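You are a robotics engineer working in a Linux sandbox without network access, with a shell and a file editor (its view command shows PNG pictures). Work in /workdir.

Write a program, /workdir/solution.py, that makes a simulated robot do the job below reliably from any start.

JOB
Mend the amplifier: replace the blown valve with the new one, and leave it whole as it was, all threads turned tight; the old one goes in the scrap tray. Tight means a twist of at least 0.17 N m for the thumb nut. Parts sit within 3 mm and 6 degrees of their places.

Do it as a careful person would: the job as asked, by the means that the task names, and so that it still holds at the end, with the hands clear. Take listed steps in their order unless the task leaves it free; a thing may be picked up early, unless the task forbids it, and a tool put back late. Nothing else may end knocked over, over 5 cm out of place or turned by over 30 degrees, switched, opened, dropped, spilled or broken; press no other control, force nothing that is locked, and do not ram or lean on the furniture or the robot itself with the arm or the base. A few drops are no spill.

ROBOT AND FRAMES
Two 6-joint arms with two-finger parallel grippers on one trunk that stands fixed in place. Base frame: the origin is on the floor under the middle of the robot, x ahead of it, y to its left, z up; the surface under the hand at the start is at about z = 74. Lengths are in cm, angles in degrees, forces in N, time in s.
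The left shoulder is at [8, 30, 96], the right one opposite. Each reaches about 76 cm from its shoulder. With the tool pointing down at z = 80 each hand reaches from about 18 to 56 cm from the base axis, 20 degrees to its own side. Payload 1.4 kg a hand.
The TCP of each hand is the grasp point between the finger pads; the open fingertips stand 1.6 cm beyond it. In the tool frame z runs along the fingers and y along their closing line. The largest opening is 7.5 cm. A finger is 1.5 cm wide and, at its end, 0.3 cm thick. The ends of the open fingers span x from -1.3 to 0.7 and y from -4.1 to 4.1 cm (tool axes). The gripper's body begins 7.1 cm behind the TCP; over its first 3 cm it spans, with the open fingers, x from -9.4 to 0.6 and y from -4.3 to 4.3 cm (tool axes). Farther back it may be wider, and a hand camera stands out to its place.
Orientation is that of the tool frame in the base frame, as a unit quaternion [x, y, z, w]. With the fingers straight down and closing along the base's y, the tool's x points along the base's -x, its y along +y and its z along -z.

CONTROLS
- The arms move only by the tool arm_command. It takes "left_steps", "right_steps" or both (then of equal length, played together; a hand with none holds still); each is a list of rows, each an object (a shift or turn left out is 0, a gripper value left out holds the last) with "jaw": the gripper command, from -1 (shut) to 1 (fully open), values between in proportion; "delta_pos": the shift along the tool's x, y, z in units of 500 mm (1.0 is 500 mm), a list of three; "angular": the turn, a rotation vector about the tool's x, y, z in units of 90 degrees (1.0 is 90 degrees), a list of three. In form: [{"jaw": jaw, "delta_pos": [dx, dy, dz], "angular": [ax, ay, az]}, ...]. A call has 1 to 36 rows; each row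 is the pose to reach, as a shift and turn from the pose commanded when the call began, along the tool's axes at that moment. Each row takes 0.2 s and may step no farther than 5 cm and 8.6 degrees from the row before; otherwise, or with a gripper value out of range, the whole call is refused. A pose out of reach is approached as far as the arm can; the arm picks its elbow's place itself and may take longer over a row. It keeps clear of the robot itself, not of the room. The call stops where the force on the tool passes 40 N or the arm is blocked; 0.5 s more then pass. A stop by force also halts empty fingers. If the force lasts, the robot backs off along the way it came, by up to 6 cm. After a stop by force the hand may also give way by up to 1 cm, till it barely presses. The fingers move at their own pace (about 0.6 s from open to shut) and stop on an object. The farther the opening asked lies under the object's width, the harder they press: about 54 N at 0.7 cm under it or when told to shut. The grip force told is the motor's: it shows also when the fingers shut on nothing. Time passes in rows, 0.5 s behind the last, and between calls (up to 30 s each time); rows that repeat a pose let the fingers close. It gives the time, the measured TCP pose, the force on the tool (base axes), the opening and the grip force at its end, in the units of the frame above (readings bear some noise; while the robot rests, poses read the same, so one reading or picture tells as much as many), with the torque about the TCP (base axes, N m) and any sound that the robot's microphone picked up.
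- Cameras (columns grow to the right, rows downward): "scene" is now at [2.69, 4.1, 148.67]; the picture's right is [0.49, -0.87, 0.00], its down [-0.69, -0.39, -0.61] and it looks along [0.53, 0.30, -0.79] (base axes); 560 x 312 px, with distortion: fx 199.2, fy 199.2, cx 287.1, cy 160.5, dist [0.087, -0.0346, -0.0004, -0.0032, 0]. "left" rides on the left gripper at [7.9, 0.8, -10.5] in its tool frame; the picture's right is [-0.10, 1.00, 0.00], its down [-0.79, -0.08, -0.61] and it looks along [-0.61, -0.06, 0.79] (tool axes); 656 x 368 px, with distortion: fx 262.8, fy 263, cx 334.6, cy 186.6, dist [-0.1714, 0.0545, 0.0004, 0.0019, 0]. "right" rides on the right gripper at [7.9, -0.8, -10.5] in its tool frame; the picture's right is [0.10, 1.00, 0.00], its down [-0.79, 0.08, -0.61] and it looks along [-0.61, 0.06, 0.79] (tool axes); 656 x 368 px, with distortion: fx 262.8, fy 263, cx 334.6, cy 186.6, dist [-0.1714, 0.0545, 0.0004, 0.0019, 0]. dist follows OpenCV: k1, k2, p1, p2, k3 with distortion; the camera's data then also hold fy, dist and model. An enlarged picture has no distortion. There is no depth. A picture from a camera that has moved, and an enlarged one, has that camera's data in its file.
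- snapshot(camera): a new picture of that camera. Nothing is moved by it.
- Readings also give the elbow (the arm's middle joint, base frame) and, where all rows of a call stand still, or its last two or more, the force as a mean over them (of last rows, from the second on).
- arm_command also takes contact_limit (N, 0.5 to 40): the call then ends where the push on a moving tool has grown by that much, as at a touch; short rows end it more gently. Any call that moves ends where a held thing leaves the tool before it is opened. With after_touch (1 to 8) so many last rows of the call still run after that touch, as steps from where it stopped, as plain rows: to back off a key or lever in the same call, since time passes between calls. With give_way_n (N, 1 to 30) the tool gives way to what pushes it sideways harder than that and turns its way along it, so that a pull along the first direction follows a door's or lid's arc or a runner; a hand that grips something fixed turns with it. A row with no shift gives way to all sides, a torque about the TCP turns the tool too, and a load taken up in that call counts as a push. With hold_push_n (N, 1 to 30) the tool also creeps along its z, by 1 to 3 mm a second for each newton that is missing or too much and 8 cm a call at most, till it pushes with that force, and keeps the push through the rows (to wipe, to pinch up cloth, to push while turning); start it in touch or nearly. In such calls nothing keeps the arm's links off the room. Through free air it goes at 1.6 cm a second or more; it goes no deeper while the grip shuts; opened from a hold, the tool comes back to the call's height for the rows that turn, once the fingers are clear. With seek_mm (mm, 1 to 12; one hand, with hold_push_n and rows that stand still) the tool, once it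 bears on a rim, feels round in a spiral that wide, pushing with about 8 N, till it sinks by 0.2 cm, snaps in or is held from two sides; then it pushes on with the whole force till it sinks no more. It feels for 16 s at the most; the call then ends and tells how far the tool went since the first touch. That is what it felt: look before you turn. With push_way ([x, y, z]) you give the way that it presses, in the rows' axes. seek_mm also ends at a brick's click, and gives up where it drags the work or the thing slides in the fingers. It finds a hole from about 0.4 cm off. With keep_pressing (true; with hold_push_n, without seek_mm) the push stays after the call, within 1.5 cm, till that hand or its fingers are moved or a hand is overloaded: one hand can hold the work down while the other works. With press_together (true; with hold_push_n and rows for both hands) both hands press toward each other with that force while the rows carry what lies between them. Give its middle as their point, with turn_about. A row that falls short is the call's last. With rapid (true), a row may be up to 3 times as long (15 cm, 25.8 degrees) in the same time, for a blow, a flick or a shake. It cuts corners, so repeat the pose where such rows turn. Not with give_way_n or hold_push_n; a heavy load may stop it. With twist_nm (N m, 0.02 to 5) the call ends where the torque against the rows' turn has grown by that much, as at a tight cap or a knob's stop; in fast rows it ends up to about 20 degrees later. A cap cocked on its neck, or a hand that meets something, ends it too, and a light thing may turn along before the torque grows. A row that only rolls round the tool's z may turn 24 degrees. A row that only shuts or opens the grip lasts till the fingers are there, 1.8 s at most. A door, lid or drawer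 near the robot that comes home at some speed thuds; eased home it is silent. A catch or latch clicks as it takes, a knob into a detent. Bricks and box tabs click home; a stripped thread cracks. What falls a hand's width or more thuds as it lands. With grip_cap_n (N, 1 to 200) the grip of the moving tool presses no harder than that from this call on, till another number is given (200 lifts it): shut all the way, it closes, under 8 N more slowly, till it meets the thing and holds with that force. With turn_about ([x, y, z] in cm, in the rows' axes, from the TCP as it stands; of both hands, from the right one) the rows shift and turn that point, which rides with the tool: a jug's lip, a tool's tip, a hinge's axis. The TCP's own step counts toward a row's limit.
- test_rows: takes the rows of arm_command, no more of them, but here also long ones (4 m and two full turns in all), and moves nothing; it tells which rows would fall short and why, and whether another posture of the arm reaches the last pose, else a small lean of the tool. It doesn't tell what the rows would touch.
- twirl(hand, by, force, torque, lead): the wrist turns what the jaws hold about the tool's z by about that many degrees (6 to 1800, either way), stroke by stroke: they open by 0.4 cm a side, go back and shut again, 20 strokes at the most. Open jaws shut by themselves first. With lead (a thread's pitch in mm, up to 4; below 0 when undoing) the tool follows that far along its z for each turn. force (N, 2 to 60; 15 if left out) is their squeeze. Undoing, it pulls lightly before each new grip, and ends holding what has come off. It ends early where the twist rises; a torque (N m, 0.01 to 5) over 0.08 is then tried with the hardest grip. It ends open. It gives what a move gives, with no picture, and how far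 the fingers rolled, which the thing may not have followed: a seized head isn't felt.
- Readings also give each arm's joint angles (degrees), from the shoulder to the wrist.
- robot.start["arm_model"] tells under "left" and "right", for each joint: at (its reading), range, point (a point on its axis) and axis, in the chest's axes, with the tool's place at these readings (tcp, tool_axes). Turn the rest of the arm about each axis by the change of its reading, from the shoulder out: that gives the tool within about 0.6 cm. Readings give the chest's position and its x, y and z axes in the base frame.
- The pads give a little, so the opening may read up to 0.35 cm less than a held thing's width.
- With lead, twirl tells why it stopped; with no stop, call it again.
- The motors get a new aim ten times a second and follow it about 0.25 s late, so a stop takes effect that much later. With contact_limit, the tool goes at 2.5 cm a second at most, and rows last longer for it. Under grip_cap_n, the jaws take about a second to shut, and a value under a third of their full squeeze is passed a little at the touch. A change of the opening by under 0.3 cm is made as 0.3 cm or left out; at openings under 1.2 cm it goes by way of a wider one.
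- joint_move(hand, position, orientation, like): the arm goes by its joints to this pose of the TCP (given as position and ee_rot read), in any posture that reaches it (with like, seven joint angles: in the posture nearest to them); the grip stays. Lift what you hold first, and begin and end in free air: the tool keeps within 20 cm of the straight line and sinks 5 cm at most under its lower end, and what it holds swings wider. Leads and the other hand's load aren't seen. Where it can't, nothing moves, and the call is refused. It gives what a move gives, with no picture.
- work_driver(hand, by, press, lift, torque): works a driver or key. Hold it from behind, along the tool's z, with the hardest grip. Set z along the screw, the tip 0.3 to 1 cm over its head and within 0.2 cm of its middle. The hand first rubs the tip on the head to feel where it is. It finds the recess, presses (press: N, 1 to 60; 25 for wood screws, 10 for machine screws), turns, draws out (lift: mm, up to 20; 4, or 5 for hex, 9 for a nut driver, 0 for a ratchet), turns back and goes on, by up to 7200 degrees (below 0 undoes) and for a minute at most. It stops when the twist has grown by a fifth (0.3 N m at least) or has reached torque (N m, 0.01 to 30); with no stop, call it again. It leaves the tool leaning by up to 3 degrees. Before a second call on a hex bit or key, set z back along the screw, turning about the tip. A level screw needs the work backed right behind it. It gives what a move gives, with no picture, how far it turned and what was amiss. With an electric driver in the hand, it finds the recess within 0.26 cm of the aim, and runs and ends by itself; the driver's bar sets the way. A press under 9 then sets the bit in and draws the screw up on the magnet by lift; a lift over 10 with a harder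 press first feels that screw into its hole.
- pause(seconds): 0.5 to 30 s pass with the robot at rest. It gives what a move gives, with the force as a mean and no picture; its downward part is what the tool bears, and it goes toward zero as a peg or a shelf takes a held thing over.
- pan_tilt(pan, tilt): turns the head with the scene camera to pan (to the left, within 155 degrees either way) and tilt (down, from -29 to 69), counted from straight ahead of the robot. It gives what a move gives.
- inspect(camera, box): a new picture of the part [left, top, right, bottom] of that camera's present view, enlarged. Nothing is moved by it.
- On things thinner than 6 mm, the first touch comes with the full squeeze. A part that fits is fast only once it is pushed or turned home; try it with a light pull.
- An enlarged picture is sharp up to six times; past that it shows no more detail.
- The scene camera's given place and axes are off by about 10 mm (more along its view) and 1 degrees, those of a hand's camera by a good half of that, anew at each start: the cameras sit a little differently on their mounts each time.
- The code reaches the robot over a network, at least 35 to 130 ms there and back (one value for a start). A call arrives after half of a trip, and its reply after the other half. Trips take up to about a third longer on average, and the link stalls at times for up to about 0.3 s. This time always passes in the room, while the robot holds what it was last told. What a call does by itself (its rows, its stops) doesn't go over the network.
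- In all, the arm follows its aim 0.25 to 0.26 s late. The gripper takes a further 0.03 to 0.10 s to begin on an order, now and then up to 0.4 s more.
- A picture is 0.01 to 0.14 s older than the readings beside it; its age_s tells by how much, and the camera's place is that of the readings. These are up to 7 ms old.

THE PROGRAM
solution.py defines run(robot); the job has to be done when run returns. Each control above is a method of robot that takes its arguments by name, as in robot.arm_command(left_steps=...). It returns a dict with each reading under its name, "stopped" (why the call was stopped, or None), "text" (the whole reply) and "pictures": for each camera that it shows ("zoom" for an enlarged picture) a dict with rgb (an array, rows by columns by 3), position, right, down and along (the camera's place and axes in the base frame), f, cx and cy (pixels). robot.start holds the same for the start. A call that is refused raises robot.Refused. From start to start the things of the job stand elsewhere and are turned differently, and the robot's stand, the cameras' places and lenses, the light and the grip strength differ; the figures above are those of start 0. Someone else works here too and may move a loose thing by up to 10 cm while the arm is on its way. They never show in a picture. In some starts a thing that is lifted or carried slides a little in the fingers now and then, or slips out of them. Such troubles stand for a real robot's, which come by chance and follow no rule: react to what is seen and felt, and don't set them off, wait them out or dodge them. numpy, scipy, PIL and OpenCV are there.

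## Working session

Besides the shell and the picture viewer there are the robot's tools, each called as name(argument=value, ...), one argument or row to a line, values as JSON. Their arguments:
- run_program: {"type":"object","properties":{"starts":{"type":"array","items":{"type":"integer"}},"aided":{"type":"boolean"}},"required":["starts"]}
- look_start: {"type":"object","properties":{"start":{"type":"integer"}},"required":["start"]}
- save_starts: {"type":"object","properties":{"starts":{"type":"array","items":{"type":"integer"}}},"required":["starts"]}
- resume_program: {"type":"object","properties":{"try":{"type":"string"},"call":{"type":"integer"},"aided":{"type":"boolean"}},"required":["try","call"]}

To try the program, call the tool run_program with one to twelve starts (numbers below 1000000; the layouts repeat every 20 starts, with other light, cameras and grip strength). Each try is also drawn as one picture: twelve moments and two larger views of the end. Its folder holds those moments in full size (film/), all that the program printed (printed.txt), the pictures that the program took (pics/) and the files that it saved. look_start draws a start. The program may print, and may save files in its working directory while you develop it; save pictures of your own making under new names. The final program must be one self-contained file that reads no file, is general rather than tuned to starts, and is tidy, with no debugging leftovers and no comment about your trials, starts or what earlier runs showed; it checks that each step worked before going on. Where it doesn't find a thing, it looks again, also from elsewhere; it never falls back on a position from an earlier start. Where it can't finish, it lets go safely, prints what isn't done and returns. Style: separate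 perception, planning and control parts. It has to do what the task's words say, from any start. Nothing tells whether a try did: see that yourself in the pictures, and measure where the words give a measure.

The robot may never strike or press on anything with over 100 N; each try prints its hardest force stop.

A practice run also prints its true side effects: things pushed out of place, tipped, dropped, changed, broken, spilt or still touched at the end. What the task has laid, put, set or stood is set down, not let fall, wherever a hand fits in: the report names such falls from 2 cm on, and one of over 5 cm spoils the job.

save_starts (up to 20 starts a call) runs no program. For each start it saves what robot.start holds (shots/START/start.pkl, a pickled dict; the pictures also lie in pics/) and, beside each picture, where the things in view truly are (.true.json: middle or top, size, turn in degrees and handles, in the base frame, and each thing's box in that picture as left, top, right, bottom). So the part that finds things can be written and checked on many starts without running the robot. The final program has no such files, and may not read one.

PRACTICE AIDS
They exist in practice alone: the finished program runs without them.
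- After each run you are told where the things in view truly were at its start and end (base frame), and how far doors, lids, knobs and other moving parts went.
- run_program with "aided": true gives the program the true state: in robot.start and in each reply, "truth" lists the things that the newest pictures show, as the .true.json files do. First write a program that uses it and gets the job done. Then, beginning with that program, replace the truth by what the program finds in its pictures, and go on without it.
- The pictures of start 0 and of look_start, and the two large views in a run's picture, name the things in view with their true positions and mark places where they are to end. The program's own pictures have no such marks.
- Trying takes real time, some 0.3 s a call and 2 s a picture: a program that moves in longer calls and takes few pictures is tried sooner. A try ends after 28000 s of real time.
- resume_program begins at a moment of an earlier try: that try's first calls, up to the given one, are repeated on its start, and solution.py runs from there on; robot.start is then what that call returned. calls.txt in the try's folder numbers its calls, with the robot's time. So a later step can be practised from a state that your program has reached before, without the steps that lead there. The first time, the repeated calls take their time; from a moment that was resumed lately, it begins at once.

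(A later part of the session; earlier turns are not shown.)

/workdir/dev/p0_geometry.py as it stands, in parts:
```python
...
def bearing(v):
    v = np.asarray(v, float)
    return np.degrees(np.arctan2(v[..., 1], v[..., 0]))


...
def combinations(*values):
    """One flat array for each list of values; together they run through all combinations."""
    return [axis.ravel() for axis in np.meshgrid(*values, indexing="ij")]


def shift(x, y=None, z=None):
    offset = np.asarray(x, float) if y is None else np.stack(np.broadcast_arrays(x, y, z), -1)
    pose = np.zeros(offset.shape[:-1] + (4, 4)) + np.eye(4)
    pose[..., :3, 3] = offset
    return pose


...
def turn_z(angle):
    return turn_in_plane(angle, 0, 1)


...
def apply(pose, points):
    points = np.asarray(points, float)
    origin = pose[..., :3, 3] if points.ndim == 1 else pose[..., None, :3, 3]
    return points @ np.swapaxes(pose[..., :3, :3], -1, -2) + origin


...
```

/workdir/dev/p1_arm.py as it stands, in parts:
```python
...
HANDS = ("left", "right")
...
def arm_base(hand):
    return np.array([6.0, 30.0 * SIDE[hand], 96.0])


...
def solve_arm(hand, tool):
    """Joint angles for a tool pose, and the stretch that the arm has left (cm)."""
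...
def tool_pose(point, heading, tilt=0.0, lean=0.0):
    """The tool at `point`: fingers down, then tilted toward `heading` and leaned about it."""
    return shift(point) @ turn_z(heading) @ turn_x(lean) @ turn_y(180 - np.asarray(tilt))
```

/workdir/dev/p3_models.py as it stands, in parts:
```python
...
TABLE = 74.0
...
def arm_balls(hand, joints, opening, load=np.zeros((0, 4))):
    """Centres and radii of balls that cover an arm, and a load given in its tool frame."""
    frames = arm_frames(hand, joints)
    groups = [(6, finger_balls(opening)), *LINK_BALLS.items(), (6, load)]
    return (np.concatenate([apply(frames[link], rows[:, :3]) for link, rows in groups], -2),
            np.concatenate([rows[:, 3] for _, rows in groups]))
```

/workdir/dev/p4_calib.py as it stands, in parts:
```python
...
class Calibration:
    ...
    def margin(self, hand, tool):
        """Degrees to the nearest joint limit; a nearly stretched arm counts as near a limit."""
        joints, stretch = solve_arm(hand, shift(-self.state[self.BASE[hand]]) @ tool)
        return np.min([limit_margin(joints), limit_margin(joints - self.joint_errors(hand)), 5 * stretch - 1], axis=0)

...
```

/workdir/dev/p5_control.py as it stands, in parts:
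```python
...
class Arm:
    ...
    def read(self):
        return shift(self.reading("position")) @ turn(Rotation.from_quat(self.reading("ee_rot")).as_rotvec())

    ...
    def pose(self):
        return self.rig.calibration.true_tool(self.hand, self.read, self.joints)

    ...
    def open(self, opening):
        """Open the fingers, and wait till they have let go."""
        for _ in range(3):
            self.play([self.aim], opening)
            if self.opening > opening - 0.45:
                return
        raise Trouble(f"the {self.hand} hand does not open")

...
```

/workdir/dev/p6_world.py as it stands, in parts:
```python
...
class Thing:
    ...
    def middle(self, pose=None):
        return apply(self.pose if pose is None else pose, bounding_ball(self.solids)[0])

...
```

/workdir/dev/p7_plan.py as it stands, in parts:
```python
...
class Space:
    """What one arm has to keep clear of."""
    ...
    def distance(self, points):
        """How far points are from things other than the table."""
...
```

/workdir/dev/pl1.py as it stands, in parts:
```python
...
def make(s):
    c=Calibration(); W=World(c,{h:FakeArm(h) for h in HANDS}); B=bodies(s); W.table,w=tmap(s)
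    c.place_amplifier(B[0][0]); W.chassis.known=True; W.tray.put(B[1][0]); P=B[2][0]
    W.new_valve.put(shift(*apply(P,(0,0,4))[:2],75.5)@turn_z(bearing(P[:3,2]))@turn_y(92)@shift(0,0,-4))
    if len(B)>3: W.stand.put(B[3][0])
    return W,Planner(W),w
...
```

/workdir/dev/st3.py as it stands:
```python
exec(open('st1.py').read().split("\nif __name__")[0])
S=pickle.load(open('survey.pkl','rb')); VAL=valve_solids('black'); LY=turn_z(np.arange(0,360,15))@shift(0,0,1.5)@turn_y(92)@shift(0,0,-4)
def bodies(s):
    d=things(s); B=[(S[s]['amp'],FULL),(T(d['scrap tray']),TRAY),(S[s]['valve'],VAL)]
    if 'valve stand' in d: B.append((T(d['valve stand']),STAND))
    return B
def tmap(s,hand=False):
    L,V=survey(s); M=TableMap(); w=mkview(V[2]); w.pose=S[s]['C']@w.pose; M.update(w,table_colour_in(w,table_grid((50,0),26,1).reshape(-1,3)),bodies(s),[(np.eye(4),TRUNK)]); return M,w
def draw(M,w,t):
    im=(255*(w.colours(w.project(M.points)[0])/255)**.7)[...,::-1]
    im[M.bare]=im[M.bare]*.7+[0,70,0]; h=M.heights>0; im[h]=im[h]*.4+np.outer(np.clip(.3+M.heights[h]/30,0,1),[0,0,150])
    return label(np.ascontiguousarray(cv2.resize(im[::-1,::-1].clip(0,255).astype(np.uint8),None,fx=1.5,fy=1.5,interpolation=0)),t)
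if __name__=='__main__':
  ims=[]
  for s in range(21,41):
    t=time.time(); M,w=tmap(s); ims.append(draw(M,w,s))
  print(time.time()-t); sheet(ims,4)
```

```bash
cd /workdir/dev && cat pl1.py p1_arm.py && sed -n 1,140p p0_geometry.py | grep -n "^def " && grep -n "def margin" -A16 p4_calib.py && grep -n "def tool_pose" -A8 p0_geometry.py
```

```text
exec(open('st3.py').read().split("\nif __name__")[0])
for f in ('p4_calib','p6_world','p7_plan'): exec(open(f+'.py').read())
class FakeArm:
    def __init__(s,h): s.hand=h; s.pose=Planner.rest_pose(h); s.opening=7.5
    true_joints=property(lambda s: solve_arm(s.hand,s.pose)[0])
def make(s):
    c=Calibration(); W=World(c,{h:FakeArm(h) for h in HANDS}); B=bodies(s); W.table,w=tmap(s)
    c.place_amplifier(B[0][0]); W.chassis.known=True; W.tray.put(B[1][0]); P=B[2][0]
    W.new_valve.put(shift(*apply(P,(0,0,4))[:2],75.5)@turn_z(bearing(P[:3,2]))@turn_y(92)@shift(0,0,-4))
    if len(B)>3: W.stand.put(B[3][0])
    return W,Planner(W),w
def vg(h):
    G=VALVE_HANDLING.grasps[h.grasp]; return '%s(%.1f,%d)'%(h.hand[0],apply(G,PINCH)[2],round(np.degrees(np.arctan2(G[0,2],-G[2,2]))))
def show(p): return 'NONE' if p is None else '>'.join(map(vg,p.holds))+' %.1f'%p.cost
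if __name__=='__main__':
  keep=None; ims=[]
  for s in range(21,41):
    W,P,w=make(s); t=time.time()
    if keep: P.__dict__.update(keep)
    else: P.passing; keep=dict(hand_overs=P.hand_overs,passing=P.passing); print('tables %.1f'%(time.time()-t))
    t=time.time(); o=P.transfer(W.old_valve,P.in_tray(),W.covers); n=P.transfer(W.new_valve,P.socket(),W.covers+[W.old_valve]); t1=time.time()
    st=[P.strokes(x) for x in W.nuts]; t2=time.time(); P.allot_spots()
    print(s,'old',show(o),'| new',show(n),'|',[x and (x[0].hand[0],10+5*x[0].grasp,int(x[2]-x[1])) for x in st],len(P.spots),'%.1f %.1f %.1f'%(t1-t,t2-t1,time.time()-t2))
    im=draw(W.table,w,s)
    for part,pose in P.spots.items():
        q=apply(pose,corners_of(part.bulk)); q=np.c_[(80-q[:,1])*3,(105-q[:,0])*3].astype(np.int32); cv2.fillConvexPoly(im,cv2.convexHull(q),{'guard cage':(0,0,0),'valve shield':(255,0,255),'keeper bar':(255,255,255),'thumb nut':(0,255,255)}[part.name])
    ims.append(im[60:290,60:420].copy()); label(ims[-1],s)
  sheet(ims,4)


# =============================================================================
# Arm kinematics. Joints: base yaw, shoulder, elbow, wrist pitch, wrist yaw, roll.
# =============================================================================

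HANDS = ("left", "right")
SIDE = {"left": 1, "right": -1}
UPPER_ARM, FOREARM, WRIST_LINK, HAND_LENGTH, CRANK = 26.4, (6.0, 24.5), 7.4, 16.63, 4.4
JOINT_RANGE = np.array([[-148, 173], [-88, 118], [2, 175], [-88, 88], [-88, 88], [-118, 118]], float)


def arm_base(hand):
    return np.array([6.0, 30.0 * SIDE[hand], 96.0])


def arm_frames(hand, joints):
    """The frames behind the six joints, then the tool's."""
    yaw, shoulder, elbow, pitch, swing, roll = np.moveaxis(joints, -1, 0)
    links = (shift(arm_base(hand)) @ turn_z(yaw),
             shift(2, 0, 0) @ turn_y(shoulder),
             shift(0, 0, UPPER_ARM) @ turn_y(elbow),
             shift(-FOREARM[0], 0, FOREARM[1]) @ turn_y(pitch),
             shift(0, 0, WRIST_LINK) @ turn_x(-swing),
             turn_z(roll),
             shift(CRANK, 0, HAND_LENGTH))
    return list(itertools.accumulate(links, np.matmul))


def joint_twists(hand, joints):
    """Base-frame twist of the hand per radian of each joint, as columns."""
    axes = ((2, 1), (1, 1), (1, 1), (1, 1), (0, -1), (2, 1))
    return np.column_stack([sign * adjoint(f)[:, 3 + axis]
                            for f, (axis, sign) in zip(arm_frames(hand, joints), axes)])


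def solve_arm(hand, tool):
    """Joint angles for a tool pose, and the stretch that the arm has left (cm)."""
    wrist = apply(tool, (-CRANK, 0, -HAND_LENGTH)) - arm_base(hand)
    yaw = bearing(wrist)
    local = turn_z(-yaw) @ tool
    pitch = wrap(np.degrees(np.arctan2(local[..., 0, 2], local[..., 2, 2])) - 120) + 120
    swing = np.degrees(np.arcsin(np.clip(local[..., 1, 2], -1, 1)))
    roll = bearing((turn_x(swing) @ turn_y(-pitch) @ local)[..., :3, 0])
    out = np.hypot(wrist[..., 0], wrist[..., 1]) - 2 - WRIST_LINK * np.sin(np.radians(pitch))
    up = wrist[..., 2] - WRIST_LINK * np.cos(np.radians(pitch))
    a, b, span = UPPER_ARM, np.hypot(*FOREARM), np.hypot(out, up)
    bend = np.arccos(np.clip((span ** 2 - a * a - b * b) / (2 * a * b), -1, 1))
    shoulder = np.degrees(np.arctan2(out, up) - np.arctan2(b * np.sin(bend), a + b * np.cos(bend)))
    elbow = np.degrees(bend + np.arctan2(*FOREARM))
    return np.stack([yaw, shoulder, elbow, pitch - shoulder - elbow, swing, roll], -1), a + b - span


def limit_margin(joints):
    return np.minimum(joints - JOINT_RANGE[:, 0], JOINT_RANGE[:, 1] - joints).min(-1)


def tool_pose(point, heading, tilt=0.0, lean=0.0):
    """The tool at `point`: fingers down, then tilted toward `heading` and leaned about it."""
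    return shift(point) @ turn_z(heading) @ turn_x(lean) @ turn_y(180 - np.asarray(tilt))
21:def unit(v):
26:def wrap(angle, period=360.0):
30:def bearing(v):
35:def angle_between(a, b):
39:def combinations(*values):
44:def shift(x, y=None, z=None):
51:def turn(rotation_vector):
57:def turn_in_plane(angle, first, second):
65:def turn_x(angle):
69:def turn_y(angle):
73:def turn_z(angle):
77:def inverse(pose):
84:def apply(pose, points):
90:def raised(pose, height):
94:def rotation_of(pose):
98:def to_twist(pose):
102:def from_twist(twist):
106:def frame(origin, z_axis, x_hint):
115:def level(pose, height=None):
121:def gap(a, b):
127:def adjoint(pose):
136:def spread(pose, shifts, turns):
64:    def margin(self, hand, tool):
65-        """Degrees to the nearest joint limit; a nearly stretched arm counts as near a limit."""
66-        joints, stretch = solve_arm(hand, shift(-self.state[self.BASE[hand]]) @ tool)
67-        return np.min([limit_margin(joints), limit_margin(joints - self.joint_errors(hand)), 5 * stretch - 1], axis=0)
68-
69-    def true_camera(self, camera, reported, joints):
70-        if camera == "scene":
71-            return reported @ from_twist(self.state[self.HEAD])
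72-        return self.true_tool(camera, reported @ inverse(CAMERA_MOUNT[camera]), joints) @ self.mount[camera]
73-
74-    def camera_jacobian(self, view):
75-        jacobian = np.zeros((6, self.SIZE))
76-        if view.camera == "scene":
77-            jacobian[:, self.HEAD] = adjoint(view.pose)
78-        else:
79-            twists = joint_twists(view.camera, view.joints + self.joint_errors(view.camera))
80-            jacobian[:, self.OFFSET[view.camera]] = jacobian[:, self.SLACK[view.camera]] = twists
```

```bash
cd /workdir/dev && cat > pl2.py <<'EOF'
exec(open('pl1.py').read().split("if __name__")[0])
np.set_printoptions(precision=1,suppress=True,linewidth=170)
for s in (40,25,31,38,21):
    W,P,w=make(s); V=W.new_valve; ax=V.pose[:3,2]
    print('layout',s%20,'valve',V.middle(),'heading',round(bearing(ax)))
    for hand in HANDS:
        sp=Space(W,hand,[V,*W.covers,W.old_valve]); b=bearing(V.middle()-arm_base(hand))
        st,h,th,ro=combinations((2.1,4.1,5.8),b+np.arange(-50,51,5),np.arange(10,71,5),np.arange(-120,121,10))
        T=tool_pose(apply(V.pose,np.c_[0*st,0*st,st]),h,th)@turn_z(ro)@shift(0,0,-1.15)
        m=np.minimum(W.calibration.margin(hand,T),W.calibration.margin(hand,T@shift(0,0,-3)))
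        phi=np.degrees(np.arcsin(np.abs(T[:,:3,1]@ax))); sig=np.degrees(np.arcsin(np.abs(T[:,2,1])))
        need=(3.1+1.3*np.sin(np.radians(phi)))/np.cos(np.radians(phi))
        ok=(m>3)&(need<6.9)
        if not (m>3).any(): print('  ',hand,'unreachable; best margin',m.max()); continue
        tips=np.stack([np.einsum('nij,nj->ni',T[:,:3,:3],np.c_[x+0*st,sd*(need/2+0.5),z+0*st])+T[:,:3,3] for sd in(-1,1) for x,z in((.72,1.37),(-.48,1.55))],1)[...,2].min(1)-TABLE
        ok&=tips>0.05
        room=np.full(len(T),-9.)
        idx=np.flatnonzero(ok)
        for i in np.array_split(idx,max(1,len(idx)//300)):
            if not len(i): continue
            c,r=arm_balls(hand,solve_arm(hand,T[i])[0],5.5); d=np.minimum(sp.distance(c),np.where(r<0.6,9,c[...,2]-TABLE))-r; room[i]=d.min(1)
        ok&=room>0.2
        print('  ',hand,'dist %.1f'%np.linalg.norm((V.middle()-arm_base(hand))[:2]),'bearing',round(b),'min tilt',th[m>3].min(),'n',ok.sum())
        for smax in (10,20,30,40,50):
            k=np.flatnonzero(ok&(sig<=smax))
            if len(k): j=k[np.argmin(phi[k]-0.01*m[k])]; print('      slant<=%d: phi %.0f sig %.0f st %.1f dh %.0f tilt %.0f roll %.0f margin %.1f tips %.2f room %.1f'%(smax,phi[j],sig[j],st[j],h[j]-b,th[j],ro[j],m[j],tips[j],room[j]))
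EOF
OMP_NUM_THREADS=1 python3 pl2.py
```

```text
Traceback (most recent call last):
  File "/workdir/dev/pl2.py", line 1, in <module>
    exec(open('pl1.py').read().split("if __name__")[0])
    ~~~~^^^^^^^^^^^^^^^^^^^^^^^^^^^^^^^^^^^^^^^^^^^^^^^
  File "<string>", line 1
    exec(open('st3.py').read().split("\n
                                     ^
SyntaxError: unterminated string literal (detected at line 1)
```

```bash
cd /workdir/dev && sed -i '1s/.*/exec(open("pl1.py").read().rsplit("if __name__",1)[0])/' pl2.py && OMP_NUM_THREADS=1 python3 pl2.py
```

```text
layout 0 valve [65.3  4.5 75.5] heading 128
   left dist 64.6 bearing -23 min tilt 20 n 63
      slant<=10: phi 4 sig 7 st 2.1 dh -25 tilt 45 roll 10 margin 5.1 tips 0.65 room 0.3
      slant<=20: phi 4 sig 7 st 2.1 dh -25 tilt 45 roll 10 margin 5.1 tips 0.65 room 0.3
      slant<=30: phi 4 sig 7 st 2.1 dh -25 tilt 45 roll 10 margin 5.1 tips 0.65 room 0.3
      slant<=40: phi 4 sig 7 st 2.1 dh -25 tilt 45 roll 10 margin 5.1 tips 0.65 room 0.3
      slant<=50: phi 4 sig 7 st 2.1 dh -25 tilt 45 roll 10 margin 5.1 tips 0.65 room 0.3
   right dist 68.6 bearing 30 min tilt 35 n 0Traceback (most recent call last):
  File "/workdir/dev/pl2.py", line 4, in <module>
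    W,P,w=make(s); V=W.new_valve; ax=V.pose[:3,2]
          ~~~~^^^
  File "<string>", line 7, in make
  File "<string>", line 4, in bodies
TypeError: 'numpy.ndarray' object is not callable
```

```bash
cd /workdir/dev && sed -i 's/st,h,th,ro=/sta,h,th,ro=/; s/np.c_\[0\*st,0\*st,st\]/np.c_[0*sta,0*sta,sta]/; s/x+0\*st,/x+0*sta,/; s/z+0\*st\]/z+0*sta]/; s/sig\[j\],st\[j\]/sig[j],sta[j]/' pl2.py && OMP_NUM_THREADS=1 python3 pl2.py
```

```text
layout 0 valve [65.3  4.5 75.5] heading 128
   left dist 64.6 bearing -23 min tilt 20 n 63
      slant<=10: phi 4 sig 7 st 2.1 dh -25 tilt 45 roll 10 margin 5.1 tips 0.65 room 0.3
      slant<=20: phi 4 sig 7 st 2.1 dh -25 tilt 45 roll 10 margin 5.1 tips 0.65 room 0.3
      slant<=30: phi 4 sig 7 st 2.1 dh -25 tilt 45 roll 10 margin 5.1 tips 0.65 room 0.3
      slant<=40: phi 4 sig 7 st 2.1 dh -25 tilt 45 roll 10 margin 5.1 tips 0.65 room 0.3
      slant<=50: phi 4 sig 7 st 2.1 dh -25 tilt 45 roll 10 margin 5.1 tips 0.65 room 0.3
   right dist 68.6 bearing 30 min tilt 35 n 0Traceback (most recent call last):
  File "/workdir/dev/pl2.py", line 4, in <module>
    W,P,w=make(s); V=W.new_valve; ax=V.pose[:3,2]
          ~~~~^^^
  File "<string>", line 7, in make
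  File "<string>", line 4, in bodies
TypeError: 'numpy.ndarray' object is not callable
```

```bash
cd /workdir/dev && (echo 'exec(open("pl1.py").read().rsplit("if __name__",1)[0])'; echo 'def main():'; tail -n +2 pl2.py | sed 's/^/  /'; echo 'main()') > pl2b.py && OMP_NUM_THREADS=1 python3 pl2b.py | tail -n +8
```

```text
   right dist 68.6 bearing 30 min tilt 35 n 0
layout 5 valve [70.7  2.9 75.5] heading 153
   left dist 70.2 bearing -23 min tilt 35 n 6
      slant<=10: phi 17 sig 8 st 5.8 dh -15 tilt 50 roll 10 margin 6.1 tips 0.44 room 0.6
      slant<=20: phi 17 sig 8 st 5.8 dh -15 tilt 50 roll 10 margin 6.1 tips 0.44 room 0.6
      slant<=30: phi 17 sig 8 st 5.8 dh -15 tilt 50 roll 10 margin 6.1 tips 0.44 room 0.6
      slant<=40: phi 17 sig 8 st 5.8 dh -15 tilt 50 roll 10 margin 6.1 tips 0.44 room 0.6
      slant<=50: phi 17 sig 8 st 5.8 dh -15 tilt 50 roll 10 margin 6.1 tips 0.44 room 0.6
   right dist 72.6 bearing 27 min tilt 45 n 0
layout 11 valve [63.5 16.8 75.5] heading 39
   left dist 59.0 bearing -13 min tilt 10 n 565
      slant<=10: phi 0 sig 10 st 5.8 dh 35 tilt 30 roll -20 margin 7.6 tips 0.56 room 0.9
      slant<=20: phi 0 sig 10 st 5.8 dh 35 tilt 30 roll -20 margin 7.6 tips 0.56 room 0.9
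      slant<=30: phi 0 sig 10 st 5.8 dh 35 tilt 30 roll -20 margin 7.6 tips 0.56 room 0.9
      slant<=40: phi 0 sig 10 st 5.8 dh 35 tilt 30 roll -20 margin 7.6 tips 0.56 room 0.9
      slant<=50: phi 0 sig 10 st 5.8 dh 35 tilt 30 roll -20 margin 7.6 tips 0.56 room 0.9
   right dist 74.1 bearing 39 min tilt 50 n 0
layout 18 valve [67.6  2.3 75.5] heading 67
   left dist 67.5 bearing -24 min tilt 35 n 3
      slant<=10: phi 52 sig 8 st 4.1 dh -30 tilt 50 roll 10 margin 3.3 tips 0.31 room 0.4
      slant<=20: phi 39 sig 15 st 2.1 dh -35 tilt 50 roll 20 margin 3.5 tips 0.12 room 0.4
      slant<=30: phi 39 sig 15 st 2.1 dh -35 tilt 50 roll 20 margin 3.5 tips 0.12 room 0.4
      slant<=40: phi 39 sig 15 st 2.1 dh -35 tilt 50 roll 20 margin 3.5 tips 0.12 room 0.4
      slant<=50: phi 39 sig 15 st 2.1 dh -35 tilt 50 roll 20 margin 3.5 tips 0.12 room 0.4
   right dist 69.5 bearing 28 min tilt 35 n 12
      slant<=10: phi 42 sig 8 st 2.1 dh -10 tilt 50 roll -10 margin 7.4 tips 0.46 room 0.6
      slant<=20: phi 40 sig 15 st 2.1 dh -15 tilt 50 roll -20 margin 5.0 tips 0.11 room 0.5
      slant<=30: phi 1 sig 27 st 2.1 dh 10 tilt 45 roll -40 margin 5.3 tips 0.09 room 1.1
      slant<=40: phi 1 sig 27 st 2.1 dh 10 tilt 45 roll -40 margin 5.3 tips 0.09 room 1.1
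      slant<=50: phi 1 sig 27 st 2.1 dh 10 tilt 45 roll -40 margin 5.3 tips 0.09 room 1.1
layout 1 valve [ 79.9 -17.9  75.5] heading -69
   left unreachable; best margin -49.75990635994416
   right dist 74.9 bearing 9 min tilt 60 n 0
```

```bash
cd /workdir/dev && cat p2_fit.py
```

```text
# =============================================================================
# Perception: solids, pictures, and fitting the first to the second
# =============================================================================

COLOURS = {
    "black": (34, 32, 30), "slate": (55, 54, 54), "cream": (160, 148, 116),
    "brass": (135, 97, 27), "brown": (76, 48, 34), "red": (70, 16, 11),
    "steel": (132, 126, 117), "china": (175, 168, 155), "wood": (169, 130, 81),
    "blue": (46, 74, 120), "glass": (76, 71, 64), "table": (130, 128, 125),
    "knurl": (112, 80, 24), "groove": (58, 50, 42), "maroon": (42, 9, 7),
}


def warmth(rgb):
    """Red against blue, from -1 to 1."""
    return (rgb[..., 0] - rgb[..., 2]) / (rgb[..., 0] + rgb[..., 2] + 12)


def distance_from_faces(heights):
    """Signed distance from a solid, given the heights over its square-set faces."""
    return np.linalg.norm(np.maximum(heights, 0), axis=-1) + np.minimum(heights.max(-1), 0)


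class Hull:
    """A convex solid. `weight` is the trust in its edges; at 0 it only hides things."""

    def __init__(self, corners, colour, weight=1.0, bevel=0.0, creases=True):
        self.colour, self.weight, self.bevel, self.creases = colour, weight, bevel, creases
        self.corners = np.array(corners, float)
        hull = ConvexHull(self.corners)
        planes, self.edges = list(hull.equations), []
        for face, neighbours in enumerate(hull.neighbors):
            for other in neighbours[neighbours > face]:
                n1, n2 = hull.equations[face, :3], hull.equations[other, :3]
                if n1 @ n2 < 0.999999:
                    ends = np.intersect1d(hull.simplices[face], hull.simplices[other])
                    self.edges.append((*self.corners[ends], n1, n2))
                    core = self.corners[ends[0]] - bevel * (n1 + n2)
                    for normal in unit([n1 + n2, 5 * n1 + 2 * n2, 2 * n1 + 5 * n2]) if bevel else ():
                        planes.append(np.r_[normal, -normal @ core - bevel])
        self.planes = np.unique(np.round(planes, 7), axis=0)
        self.faces = np.unique(np.round(hull.equations, 7), axis=0)

    def outline(self, eye, step):
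        """Points and tangents on the edges that face the eye, and which are creases."""
        found = []
        for a, b, n1, n2 in self.edges:
            facing = int(n1 @ (eye - a) > 0) + int(n2 @ (eye - a) > 0)
            length = np.linalg.norm(b - a)
            if facing == 0 or (facing == 2 and not self.creases) or length < 0.5 * step:
                continue
            count = max(1, int(length / step))
            tangent = (b - a) / length
            places = self.bevel + (length - 2 * self.bevel) * (np.arange(count) + 0.5) / count
            points = a + np.outer(places, tangent)
            if self.bevel:
                out = n1 + n2 if facing == 2 else np.cross(tangent, eye - a)
                points = points + self.bevel * (unit(out * (out @ (n1 + n2))) - n1 - n2)
            found.append((points, np.tile(tangent, (count, 1)), np.full(count, facing == 2)))
        return found

    def hit(self, eye, rays):
        """Distance along each ray to the solid, or infinity."""
        height = self.planes[:, :3] @ eye + self.planes[:, 3]
        slope = rays @ self.planes[:, :3].T
        distance = -height / np.where(np.abs(slope) < 1e-9, 1e-9, slope)
        enter = np.where(slope < 0, distance, -np.inf).max(1)
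        leave = np.where(slope >= 0, distance, np.inf).min(1)
        return np.where((enter < leave) & (enter > 0), enter, np.inf)

    def distance(self, points):
        return distance_from_faces(points @ self.faces[:, :3].T + self.faces[:, 3])

    def shifted(self, offset):
        return Hull(self.corners + offset, self.colour, self.weight, self.bevel, self.creases)


class Cylinder:
    """A round solid along z."""

    def __init__(self, x, y, radius, z0, z1, colour, weight=1.0):
        self.centre, self.radius, self.z0, self.z1 = np.array([x, y], float), radius, z0, z1
        self.colour, self.weight = colour, weight
        self.corners = np.array([[x + radius * np.cos(a), y + radius * np.sin(a), z]
                                 for a in np.arange(12) * np.pi / 6 for z in (z0, z1)])

    def outline(self, eye, step):
        found = []
        away = eye[:2] - self.centre
        count = max(10, int(2 * np.pi * self.radius / step))
        angles = np.arange(count) * 2 * np.pi / count
        out = np.column_stack([np.cos(angles), np.sin(angles)])
        near = out @ away > self.radius
        for z, face_seen in ((self.z0, eye[2] < self.z0), (self.z1, eye[2] > self.z1)):
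            keep = near | face_seen
            if self.z1 - self.z0 < 0.02 and not face_seen:
                continue
            points = np.column_stack([self.centre + self.radius * out, np.full(count, z)])
            tangents = np.column_stack([-out[:, 1], out[:, 0], np.zeros(count)])
            crease = near & face_seen & (self.z1 - self.z0 >= 0.02)
            found.append((points[keep], tangents[keep], crease[keep]))
        count = int((self.z1 - self.z0) / step + 0.5)
        if count and np.linalg.norm(away) > self.radius:
            heights = self.z0 + (self.z1 - self.z0) * (np.arange(count) + 0.5) / count
            for side in (-1, 1):
                a = np.arctan2(away[1], away[0]) + side * np.arccos(self.radius / np.linalg.norm(away))
                foot = self.centre + self.radius * np.array([np.cos(a), np.sin(a)])
                found.append((np.column_stack([np.tile(foot, (count, 1)), heights]),
                              np.tile(UP, (count, 1)), np.zeros(count, bool)))
        return found

    def hit(self, eye, rays):
        away = eye[:2] - self.centre
        a = np.maximum((rays[:, :2] ** 2).sum(1), 1e-12)
        b = rays[:, :2] @ away
        square = b * b - a * (away @ away - self.radius ** 2)
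        root = np.sqrt(np.maximum(square, 0))
        rise = np.where(np.abs(rays[:, 2]) < 1e-9, 1e-9, rays[:, 2])
        t0, t1 = (self.z0 - eye[2]) / rise, (self.z1 - eye[2]) / rise
        enter = np.maximum((-b - root) / a, np.minimum(t0, t1))
        leave = np.minimum((-b + root) / a, np.maximum(t0, t1))
        return np.where((square > 0) & (enter < leave) & (enter > 0), enter, np.inf)

    def distance(self, points):
        aside = np.linalg.norm(points[..., :2] - self.centre, axis=-1) - self.radius
        return distance_from_faces(np.stack([aside, self.z0 - points[..., 2], points[..., 2] - self.z1], -1))

    def shifted(self, offset):
        return Cylinder(*(self.centre + offset[:2]), self.radius, self.z0 + offset[2], self.z1 + offset[2],
                        self.colour, self.weight)


class Balls:
    """Balls that together cover something. They hide things but have no edges."""

    colour, weight = "black", 0

    def __init__(self, centres, radii):
        self.corners, self.radii = centres, radii

    def hit(self, eye, rays):
        along = unit(rays) @ (self.corners - eye).T
        through = (((self.corners - eye) ** 2).sum(1) - along ** 2 < self.radii ** 2) & (along > 0)
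        return np.where(through, along - self.radii, np.inf).min(1) / np.linalg.norm(rays, axis=1)

    def distance(self, points):
        return (cdist(points, self.corners) - self.radii).min(1)


def box(xs, ys, zs, colour, weight=1.0, bevel=0.0, creases=True):
    return Hull(list(itertools.product(xs, ys, zs)), colour, weight, bevel, creases)


def disc(x, y, radius, z, colour, weight=1.0):
    """A round mark or the mouth of a hole in a face at height z."""
    return Cylinder(x, y, radius, z - 0.005, z + 0.005, colour, weight)


def corners_of(solids):
    return np.vstack([solid.corners for solid in solids])


def bounding_ball(solids):
    corners = corners_of(solids)
    middle = (corners.min(0) + corners.max(0)) / 2
    return middle, 1.25 * np.linalg.norm(corners - middle, axis=1).max()


def camera_pose(picture):
    """The camera's pose as the robot reports it: x right, y down, z along."""
    return frame(picture["position"], picture["along"], picture["right"])


class View:
    """A picture without distortion and the pose that its camera is believed to have."""

    def __init__(self, picture, pose=None):
        self.rgb = np.asarray(picture["rgb"], np.float32)
        self.f = float(picture["f"])
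        self.centre = np.array([picture["cx"], picture["cy"]], float) - 0.5
        self.size = np.array(self.rgb.shape[1::-1])
        self.reported = camera_pose(picture)
        self.pose = self.reported if pose is None else pose
        self._blurred = {}

    def blurred(self, sigma):
        if sigma not in self._blurred:
            self._blurred[sigma] = cv2.GaussianBlur(self.rgb, (0, 0), sigma)
        return self._blurred[sigma]

    def project(self, points):
        """Pixels and depths of base-frame points."""
        local = apply(inverse(self.pose), points)
        depth = local[..., 2]
        return self.centre + self.f * local[..., :2] / np.maximum(depth, 0.1)[..., None], depth

    def rays(self, pixels):
        """Base-frame directions through pixels, each of depth 1."""
        flat = (np.asarray(pixels, float) - self.centre) / self.f
        return np.concatenate([flat, np.ones_like(flat[..., :1])], -1) @ self.pose[:3, :3].T

    def on_plane(self, pixels, height):
        """Where the rays through pixels meet a level plane."""
        rays, eye = self.rays(pixels), self.pose[:3, 3]
        return eye + rays * ((height - eye[2]) / np.minimum(rays[..., 2:], -1e-3))

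    def contains(self, pixels, margin=0):
        return ((pixels >= margin) & (pixels <= self.size - 1 - margin)).all(-1)

    def colours(self, pixels, sigma=0.7):
        """Colours at a two-dimensional array of pixels."""
        pixels = pixels.astype(np.float32)
        return cv2.remap(self.blurred(sigma), pixels[..., 0], pixels[..., 1], cv2.INTER_LINEAR,
                         borderMode=cv2.BORDER_REPLICATE)

    def cast(self, pixels, bodies):
        """Depth and colour name of what the (pose, solids) pairs show at pixels."""
        rays = self.rays(pixels)
        depth, names = np.full(len(rays), np.inf), np.full(len(rays), "table", dtype=object)
        for pose, solids in bodies:
            eye, local = apply(inverse(pose), self.pose[:3, 3]), rays @ pose[:3, :3]
            middle, radius = bounding_ball(solids)
            near = np.flatnonzero(np.linalg.norm(np.cross(unit(local), middle - eye), axis=1) < radius)
            for solid in solids if len(near) else ():
                distance = solid.hit(eye, local[near])
                nearer = distance < depth[near]
                depth[near[nearer]], names[near[nearer]] = distance[nearer], solid.colour
        return depth, names


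class Edges:
    """The edges that a body should show in a view, and those found near them."""

    PEAKS = 4

    def __init__(self, view, pose, solids, others, spacing):
        self.view = view
        eye = apply(inverse(pose), view.pose[:3, 3])
        points, tangents, weights = [np.zeros((0, 3))], [np.zeros((0, 3))], [np.zeros(0)]
        owners, creases = [], [np.zeros(0, bool)]
        for solid in solids:
            step = spacing * np.linalg.norm(solid.corners.mean(0) - eye) / view.f
            for p, t, crease in solid.outline(eye, step) if solid.weight else ():
                points.append(p)
                tangents.append(t)
                creases.append(crease)
                weights.append(solid.weight * np.where(crease, 0.4, 1.0))
                owners += [solid] * len(p)
        points, tangents, weights, creases = map(np.concatenate, (points, tangents, weights, creases))
        pixels, depth = view.project(apply(pose, points))
        along = view.project(apply(pose, points + 0.01 * tangents))[0] - pixels
        normals = unit(along[:, ::-1] * [1, -1])
        keep = np.flatnonzero((depth > 2) & view.contains(pixels, 3))
        bodies = [(pose, solids)] + list(others)
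        sides = [view.cast(pixels[keep] + s * 1.3 * normals[keep], bodies) for s in (-1, 1)]
        (depth0, names0), (depth1, names1) = sides
        slack = 0.15 + 5 * depth[keep] / view.f
        seen = view.cast(pixels[keep], bodies)[0] > depth[keep] - 0.04 - 0.15 * slack
        own = np.array([owners[i].colour for i in keep], dtype=object)
        seen &= ((names0 == own) | (depth0 > depth[keep] - slack))
        seen &= ((names1 == own) | (depth1 > depth[keep] - slack))
        seen &= (names0 == own) | (names1 == own)
        flush = np.maximum(depth0, depth1) < depth[keep] + slack
        seen &= (names0 != names1) | creases[keep] | ~flush
        keep = keep[seen]
        before, after = (np.array([COLOURS[n] for n in names[seen]], float).reshape(-1, 3)
                         for names in (names0, names1))
        self.points, self.pixels, self.normals = points[keep], pixels[keep], normals[keep]
        self.owners = [owners[i] for i in keep]
        self.own_side = np.where((names1 == own)[seen], 1, -1)
        self.own_warmth = warmth(np.where(self.own_side[:, None] > 0, after, before))
        self.signed = np.abs(np.log(after / before)).max(1, initial=0) > 0.8
        self.contrast = unit(after - before)
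        hue = after / after.mean(1, keepdims=True) - before / before.mean(1, keepdims=True)
        self.hue = unit(hue) * (np.linalg.norm(hue, axis=1, keepdims=True) > 0.4)
        self.weights = weights[keep] * np.where((after == before).all(1) & ~creases[keep], 0.5, 1.0)
        to_camera = inverse(view.pose) @ pose
        local = apply(to_camera, self.points)
        pull = np.column_stack([self.normals, -(self.normals * local[:, :2]).sum(1) / local[:, 2]])
        pull = view.f * pull / local[:, 2:] @ to_camera[:3, :3]
        self.jacobian = np.hstack([pull, np.cross(self.points, pull)])

    def search(self, reach, step):
        """Find the likeliest colour steps within `reach` pixels across each edge."""
        count = int(np.ceil(reach / step)) + 2
        offsets = np.arange(-count, count + 1) * step
        lines = self.pixels[:, None] + offsets[None, :, None] * self.normals[:, None]
        along = (self.normals[:, ::-1] * [1, -1])[:, None]
        sigma = round(0.6 * step, 1)
        colours = sum(self.view.colours(lines + k * step * along, sigma) for k in (-2, -1, 0, 1, 2)) / 5
        slope = colours[:, 2:] - colours[:, :-2]
        expected = np.maximum(np.einsum("nkc,nc->nk", slope, self.contrast), 1.3 * np.einsum("nkc,nc->nk", slope, self.hue))
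        strength = np.where(self.signed[:, None], expected, np.linalg.norm(slope, axis=2))
        strength = strength * self.view.contains(lines[:, 1:-1], 1)
        left, middle, right = strength[:, :-2], strength[:, 1:-1], strength[:, 2:]
        relative = np.maximum(middle, 0) / (colours[:, 2:-2].mean(2) + 30)
        quality = np.where((middle > left) & (middle >= right), relative ** 2 / (relative ** 2 + 0.04), 0)
        tint = warmth(np.where(self.own_side[:, None, None] > 0, colours[:, 4:], colours[:, :-4]))
        quality *= 0.25 + 0.75 * np.exp(-0.5 * ((tint - self.own_warmth[:, None] - 0.03) / 0.22) ** 4)
        fine = 0.5 * (left - right) / np.minimum(left - 2 * middle + right, -1e-6)
        best = np.argsort(-quality, axis=1)[:, :self.PEAKS]
        places = offsets[2:-2] + step * np.clip(fine, -0.5, 0.5)
        self.places = np.take_along_axis(places, best, 1)
        self.quality = np.take_along_axis(quality, best, 1)


class Fit:
    """A body's fitted pose, its base-frame covariance, and how well pictures bear it out."""

    def __init__(self, pose, covariance=None, support=0.0, amount=0.0, score=-np.inf):
        self.pose, self.covariance = pose, covariance
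        self.support, self.amount, self.score = support, amount, score


class EdgeMatch:
    """The linearised problem of laying predicted edges on found ones."""

    FLOOR = 0.12
    SHARED = 0.15

    def __init__(self, edges, scales, prior, offset):
        self.jacobian = np.vstack([e.jacobian / s for e, s in zip(edges, scales)])
        self.places = np.vstack([e.places / s for e, s in zip(edges, scales)])
        self.quality = np.vstack([e.quality for e in edges])
        self.weights = np.concatenate([e.weights for e in edges])
        self.prior, self.stiffness, self.offset = prior, np.linalg.inv(prior), offset

    def match(self, twist, sigma):
        miss = self.places - (self.jacobian @ twist)[:, None]
        return self.quality * np.exp(-0.5 * (miss / sigma) ** 2)

    def score(self, twist):
        total = twist + self.offset
        seen = self.weights @ np.log((self.FLOOR + self.match(twist, 1.0).max(1)) / (self.FLOOR + 0.2))
        return self.SHARED * seen - 0.5 * total @ self.stiffness @ total

    def refine(self, twist, sigmas):
        for sigma in sigmas:
            match = self.match(twist, sigma) ** 1.5
            share = match / (self.FLOOR + match.sum(1, keepdims=True))
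            weighted = self.jacobian.T * (self.SHARED * self.weights / min(sigma, 0.6) ** 2)
            self.information = (weighted * share.sum(1)) @ self.jacobian
            twist = np.linalg.solve(self.information + self.stiffness,
                                    weighted @ (share * self.places).sum(1) - self.stiffness @ self.offset)
        return twist

    def result(self, pose, twist):
        amount = self.weights @ (self.match(twist, 1.2).max(1) > 0.15)
        posterior = adjoint(pose) @ np.linalg.inv(self.information + self.stiffness) @ adjoint(pose).T
        return Fit(pose, posterior, amount / self.weights.sum(), amount, self.score(twist))

    def distinct(self, twists, count):
        chosen = []
        for twist in twists:
            if all(np.abs(self.jacobian @ (twist - other)).mean() > 1.2 for other in chosen):
                chosen.append(twist)
            if len(chosen) == count:
                break
        return chosen

    def candidates(self, count=3000):
        """A few different twists that score well, the best first."""
        random = np.random.default_rng(0)
        draws = random.standard_normal((count, 6)) @ np.linalg.cholesky(self.prior).T - self.offset
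        draws[0] = 0
        grid = np.arange(-40, 41)
        near = self.quality[:, :, None] * np.exp(-0.5 * ((self.places[:, :, None] - grid) / 2.0) ** 2)
        table = (np.log(self.FLOOR + near.max(1)) * self.weights[:, None]).astype(np.float32)
        moves = (draws @ self.jacobian.T).astype(np.float32)
        scores = table[np.arange(len(table)), np.clip(np.rint(moves), -40, 40).astype(int) + 40].sum(1)
        guesses = self.distinct(draws[np.argsort(-scores)[:400]], 14)
        refined = [self.refine(guess, (3, 2.5, 2, 2, 1.5, 1.2, 1)) for guess in guesses]
        return self.distinct(sorted(refined, key=self.score, reverse=True), 4)


def fit_body(views, pose, solids, covariance, others=(), spacing=6, enough=0.85):
    """Move a body from `pose`, within a base-frame covariance, onto its edges in the views."""
    prior = adjoint(inverse(pose)) @ covariance @ adjoint(inverse(pose)).T + 1e-10 * np.eye(6)

    def pose_problem(current, limit):
        edges = [Edges(view, current, solids, others, spacing * (1 if limit < 10 else 1.4)) for view in views]
        edges = [e for e in edges if len(e.points) >= 6]
        if not edges:
            return None, 0
        reaches = [3 * np.sqrt(np.percentile(((e.jacobian @ prior) * e.jacobian).sum(1), 80)) + 3
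                   for e in edges]
        reaches = [max(4.0, min(r, limit * r / max(reaches))) for r in reaches]
        scales = [max(1.0, r / 24) for r in reaches]
        for e, reach, scale in zip(edges, reaches, scales):
            e.search(reach, scale)
        return EdgeMatch(edges, scales, prior, to_twist(inverse(pose) @ current)), max(reaches)

    def settle(current, reach):
        for _ in range(7):
            problem, reach = pose_problem(current, reach / 2.2)
            if problem is None:
                return Fit(pose)
            if reach > 4:
                schedules = ((5, 4, 3, 2.5, 2, 1.5, 1.2, 1, 1), (2, 1.5, 1.2, 1, 1), (1, 1, 1))
            else:
                schedules = ((1.5, 1.2, 1, 0.8, 0.8, 0.8),)
            twist = max((problem.refine(np.zeros(6), s) for s in schedules), key=problem.score)
            current = current @ from_twist(twist)
            if reach <= 4 and np.abs(problem.jacobian @ twist).mean() < 0.3:
                break
        return problem.result(current, twist)

    best = Fit(pose)
    first, first_reach = pose_problem(pose, np.inf)
    for guess in first.candidates() if first else ():
        fit = settle(pose @ from_twist(guess), first_reach)
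        if fit.score > best.score:
            best = fit
        if best.support >= enough:
            break
    return best
```

```bash
cd /workdir/dev && grep -n "def bring" -A16 p8_skills.py; sed -n 113,122p p0_geometry.py; cat dbg.py | head -40
```

```text
299:    def bring(self, thing, place, liked=None):
300-        """Get a thing into a hand that can put it at a place. Returns that arm and the pose."""
301-        for _ in range(8):
302-            plan = required(self.planner.transfer(thing, place(), liked=liked), f"move the {thing.name}")
303-            arm = self.arms[plan.holds[0].hand]
304-            if thing.carrier is arm and len(plan.holds) == 1:
305-                return self.engage(arm.hand), plan.end
306-            if thing.carrier is arm:
307-                self.hand_over(thing, *plan.holds[:2])
308-            elif self.grasp(thing, plan.holds[0], plan.start):
309-                if self.world.fitted(thing):
310-                    self.learn_bias(arm, thing)
311-                self.lift(arm, thing)
312-        raise Trouble(f"cannot get the {thing.name} in hand")
313-
314-    def release(self, arm, thing, carrier=None):
315-        """Let go of a thing where it stands and raise the hand clear of it."""


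def level(pose, height=None):
    """The pose set upright, optionally at a given height."""
    x, y, z = pose[:3, 3]
    return shift(x, y, z if height is None else height) @ turn_z(bearing(pose[:3, 0]))


def gap(a, b):
    """Distance and angle between two poses."""
import pickle,glob,os,sys,time
np.set_printoptions(precision=2,suppress=True,linewidth=170)
def overlay(view,bodies,others=(),scale=2,gamma=0.6,spacing=4,crop=None,text=None,flip=False):
    im=(255*(np.clip(view.rgb,0,255)/255)**gamma).astype(np.uint8)[...,::-1]
    im=np.ascontiguousarray(cv2.resize(im,None,fx=scale,fy=scale,interpolation=cv2.INTER_CUBIC))
    for k,(p,s) in enumerate(bodies):
        e=Edges(view,p,s,list(others)+[b for j,b in enumerate(bodies) if j!=k],spacing)
        for q,sg in zip(e.pixels,e.signed):
            cv2.circle(im,tuple(np.rint(((q+.5)*scale-.5)*16).astype(int).tolist()),10,(0,255,0) if sg else (255,255,0),-1,cv2.LINE_AA,4)
    if crop is not None: im=np.ascontiguousarray(im[int(crop[1]*scale):int(crop[3]*scale),int(crop[0]*scale):int(crop[2]*scale)])
    if flip: im=np.ascontiguousarray(im[::-1,::-1])
    if text: cv2.putText(im,text,(4,16),0,0.55,(0,255,255),1)
    return im
def sheet(ims,cols=2,out='/workdir/pics/a.png'):
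    h=max(i.shape[0] for i in ims); w=max(i.shape[1] for i in ims); o=[]
    for i in ims:
        c=np.zeros((h,w,3),np.uint8); c[:i.shape[0],:i.shape[1]]=i; o.append(c)
    while len(o)%cols: o.append(o[0]*0)
    cv2.imwrite(out,np.vstack([np.hstack(o[i:i+cols]) for i in range(0,len(o),cols)]))
def tw(T):
    t=to_twist(T); return np.r_[t[:3],np.degrees(t[3:])]
def true(r,name): return [t for t in r.get('truth',[]) if t['name']==name and 'centre' in t]
def true_amp(r):
    c=true(r,'guard cage')[0]; a=true(r,'valve amplifier')[0]
    return shift(c['centre'][0],c['centre'][1],74)@turn_z(c['yaw'])
```

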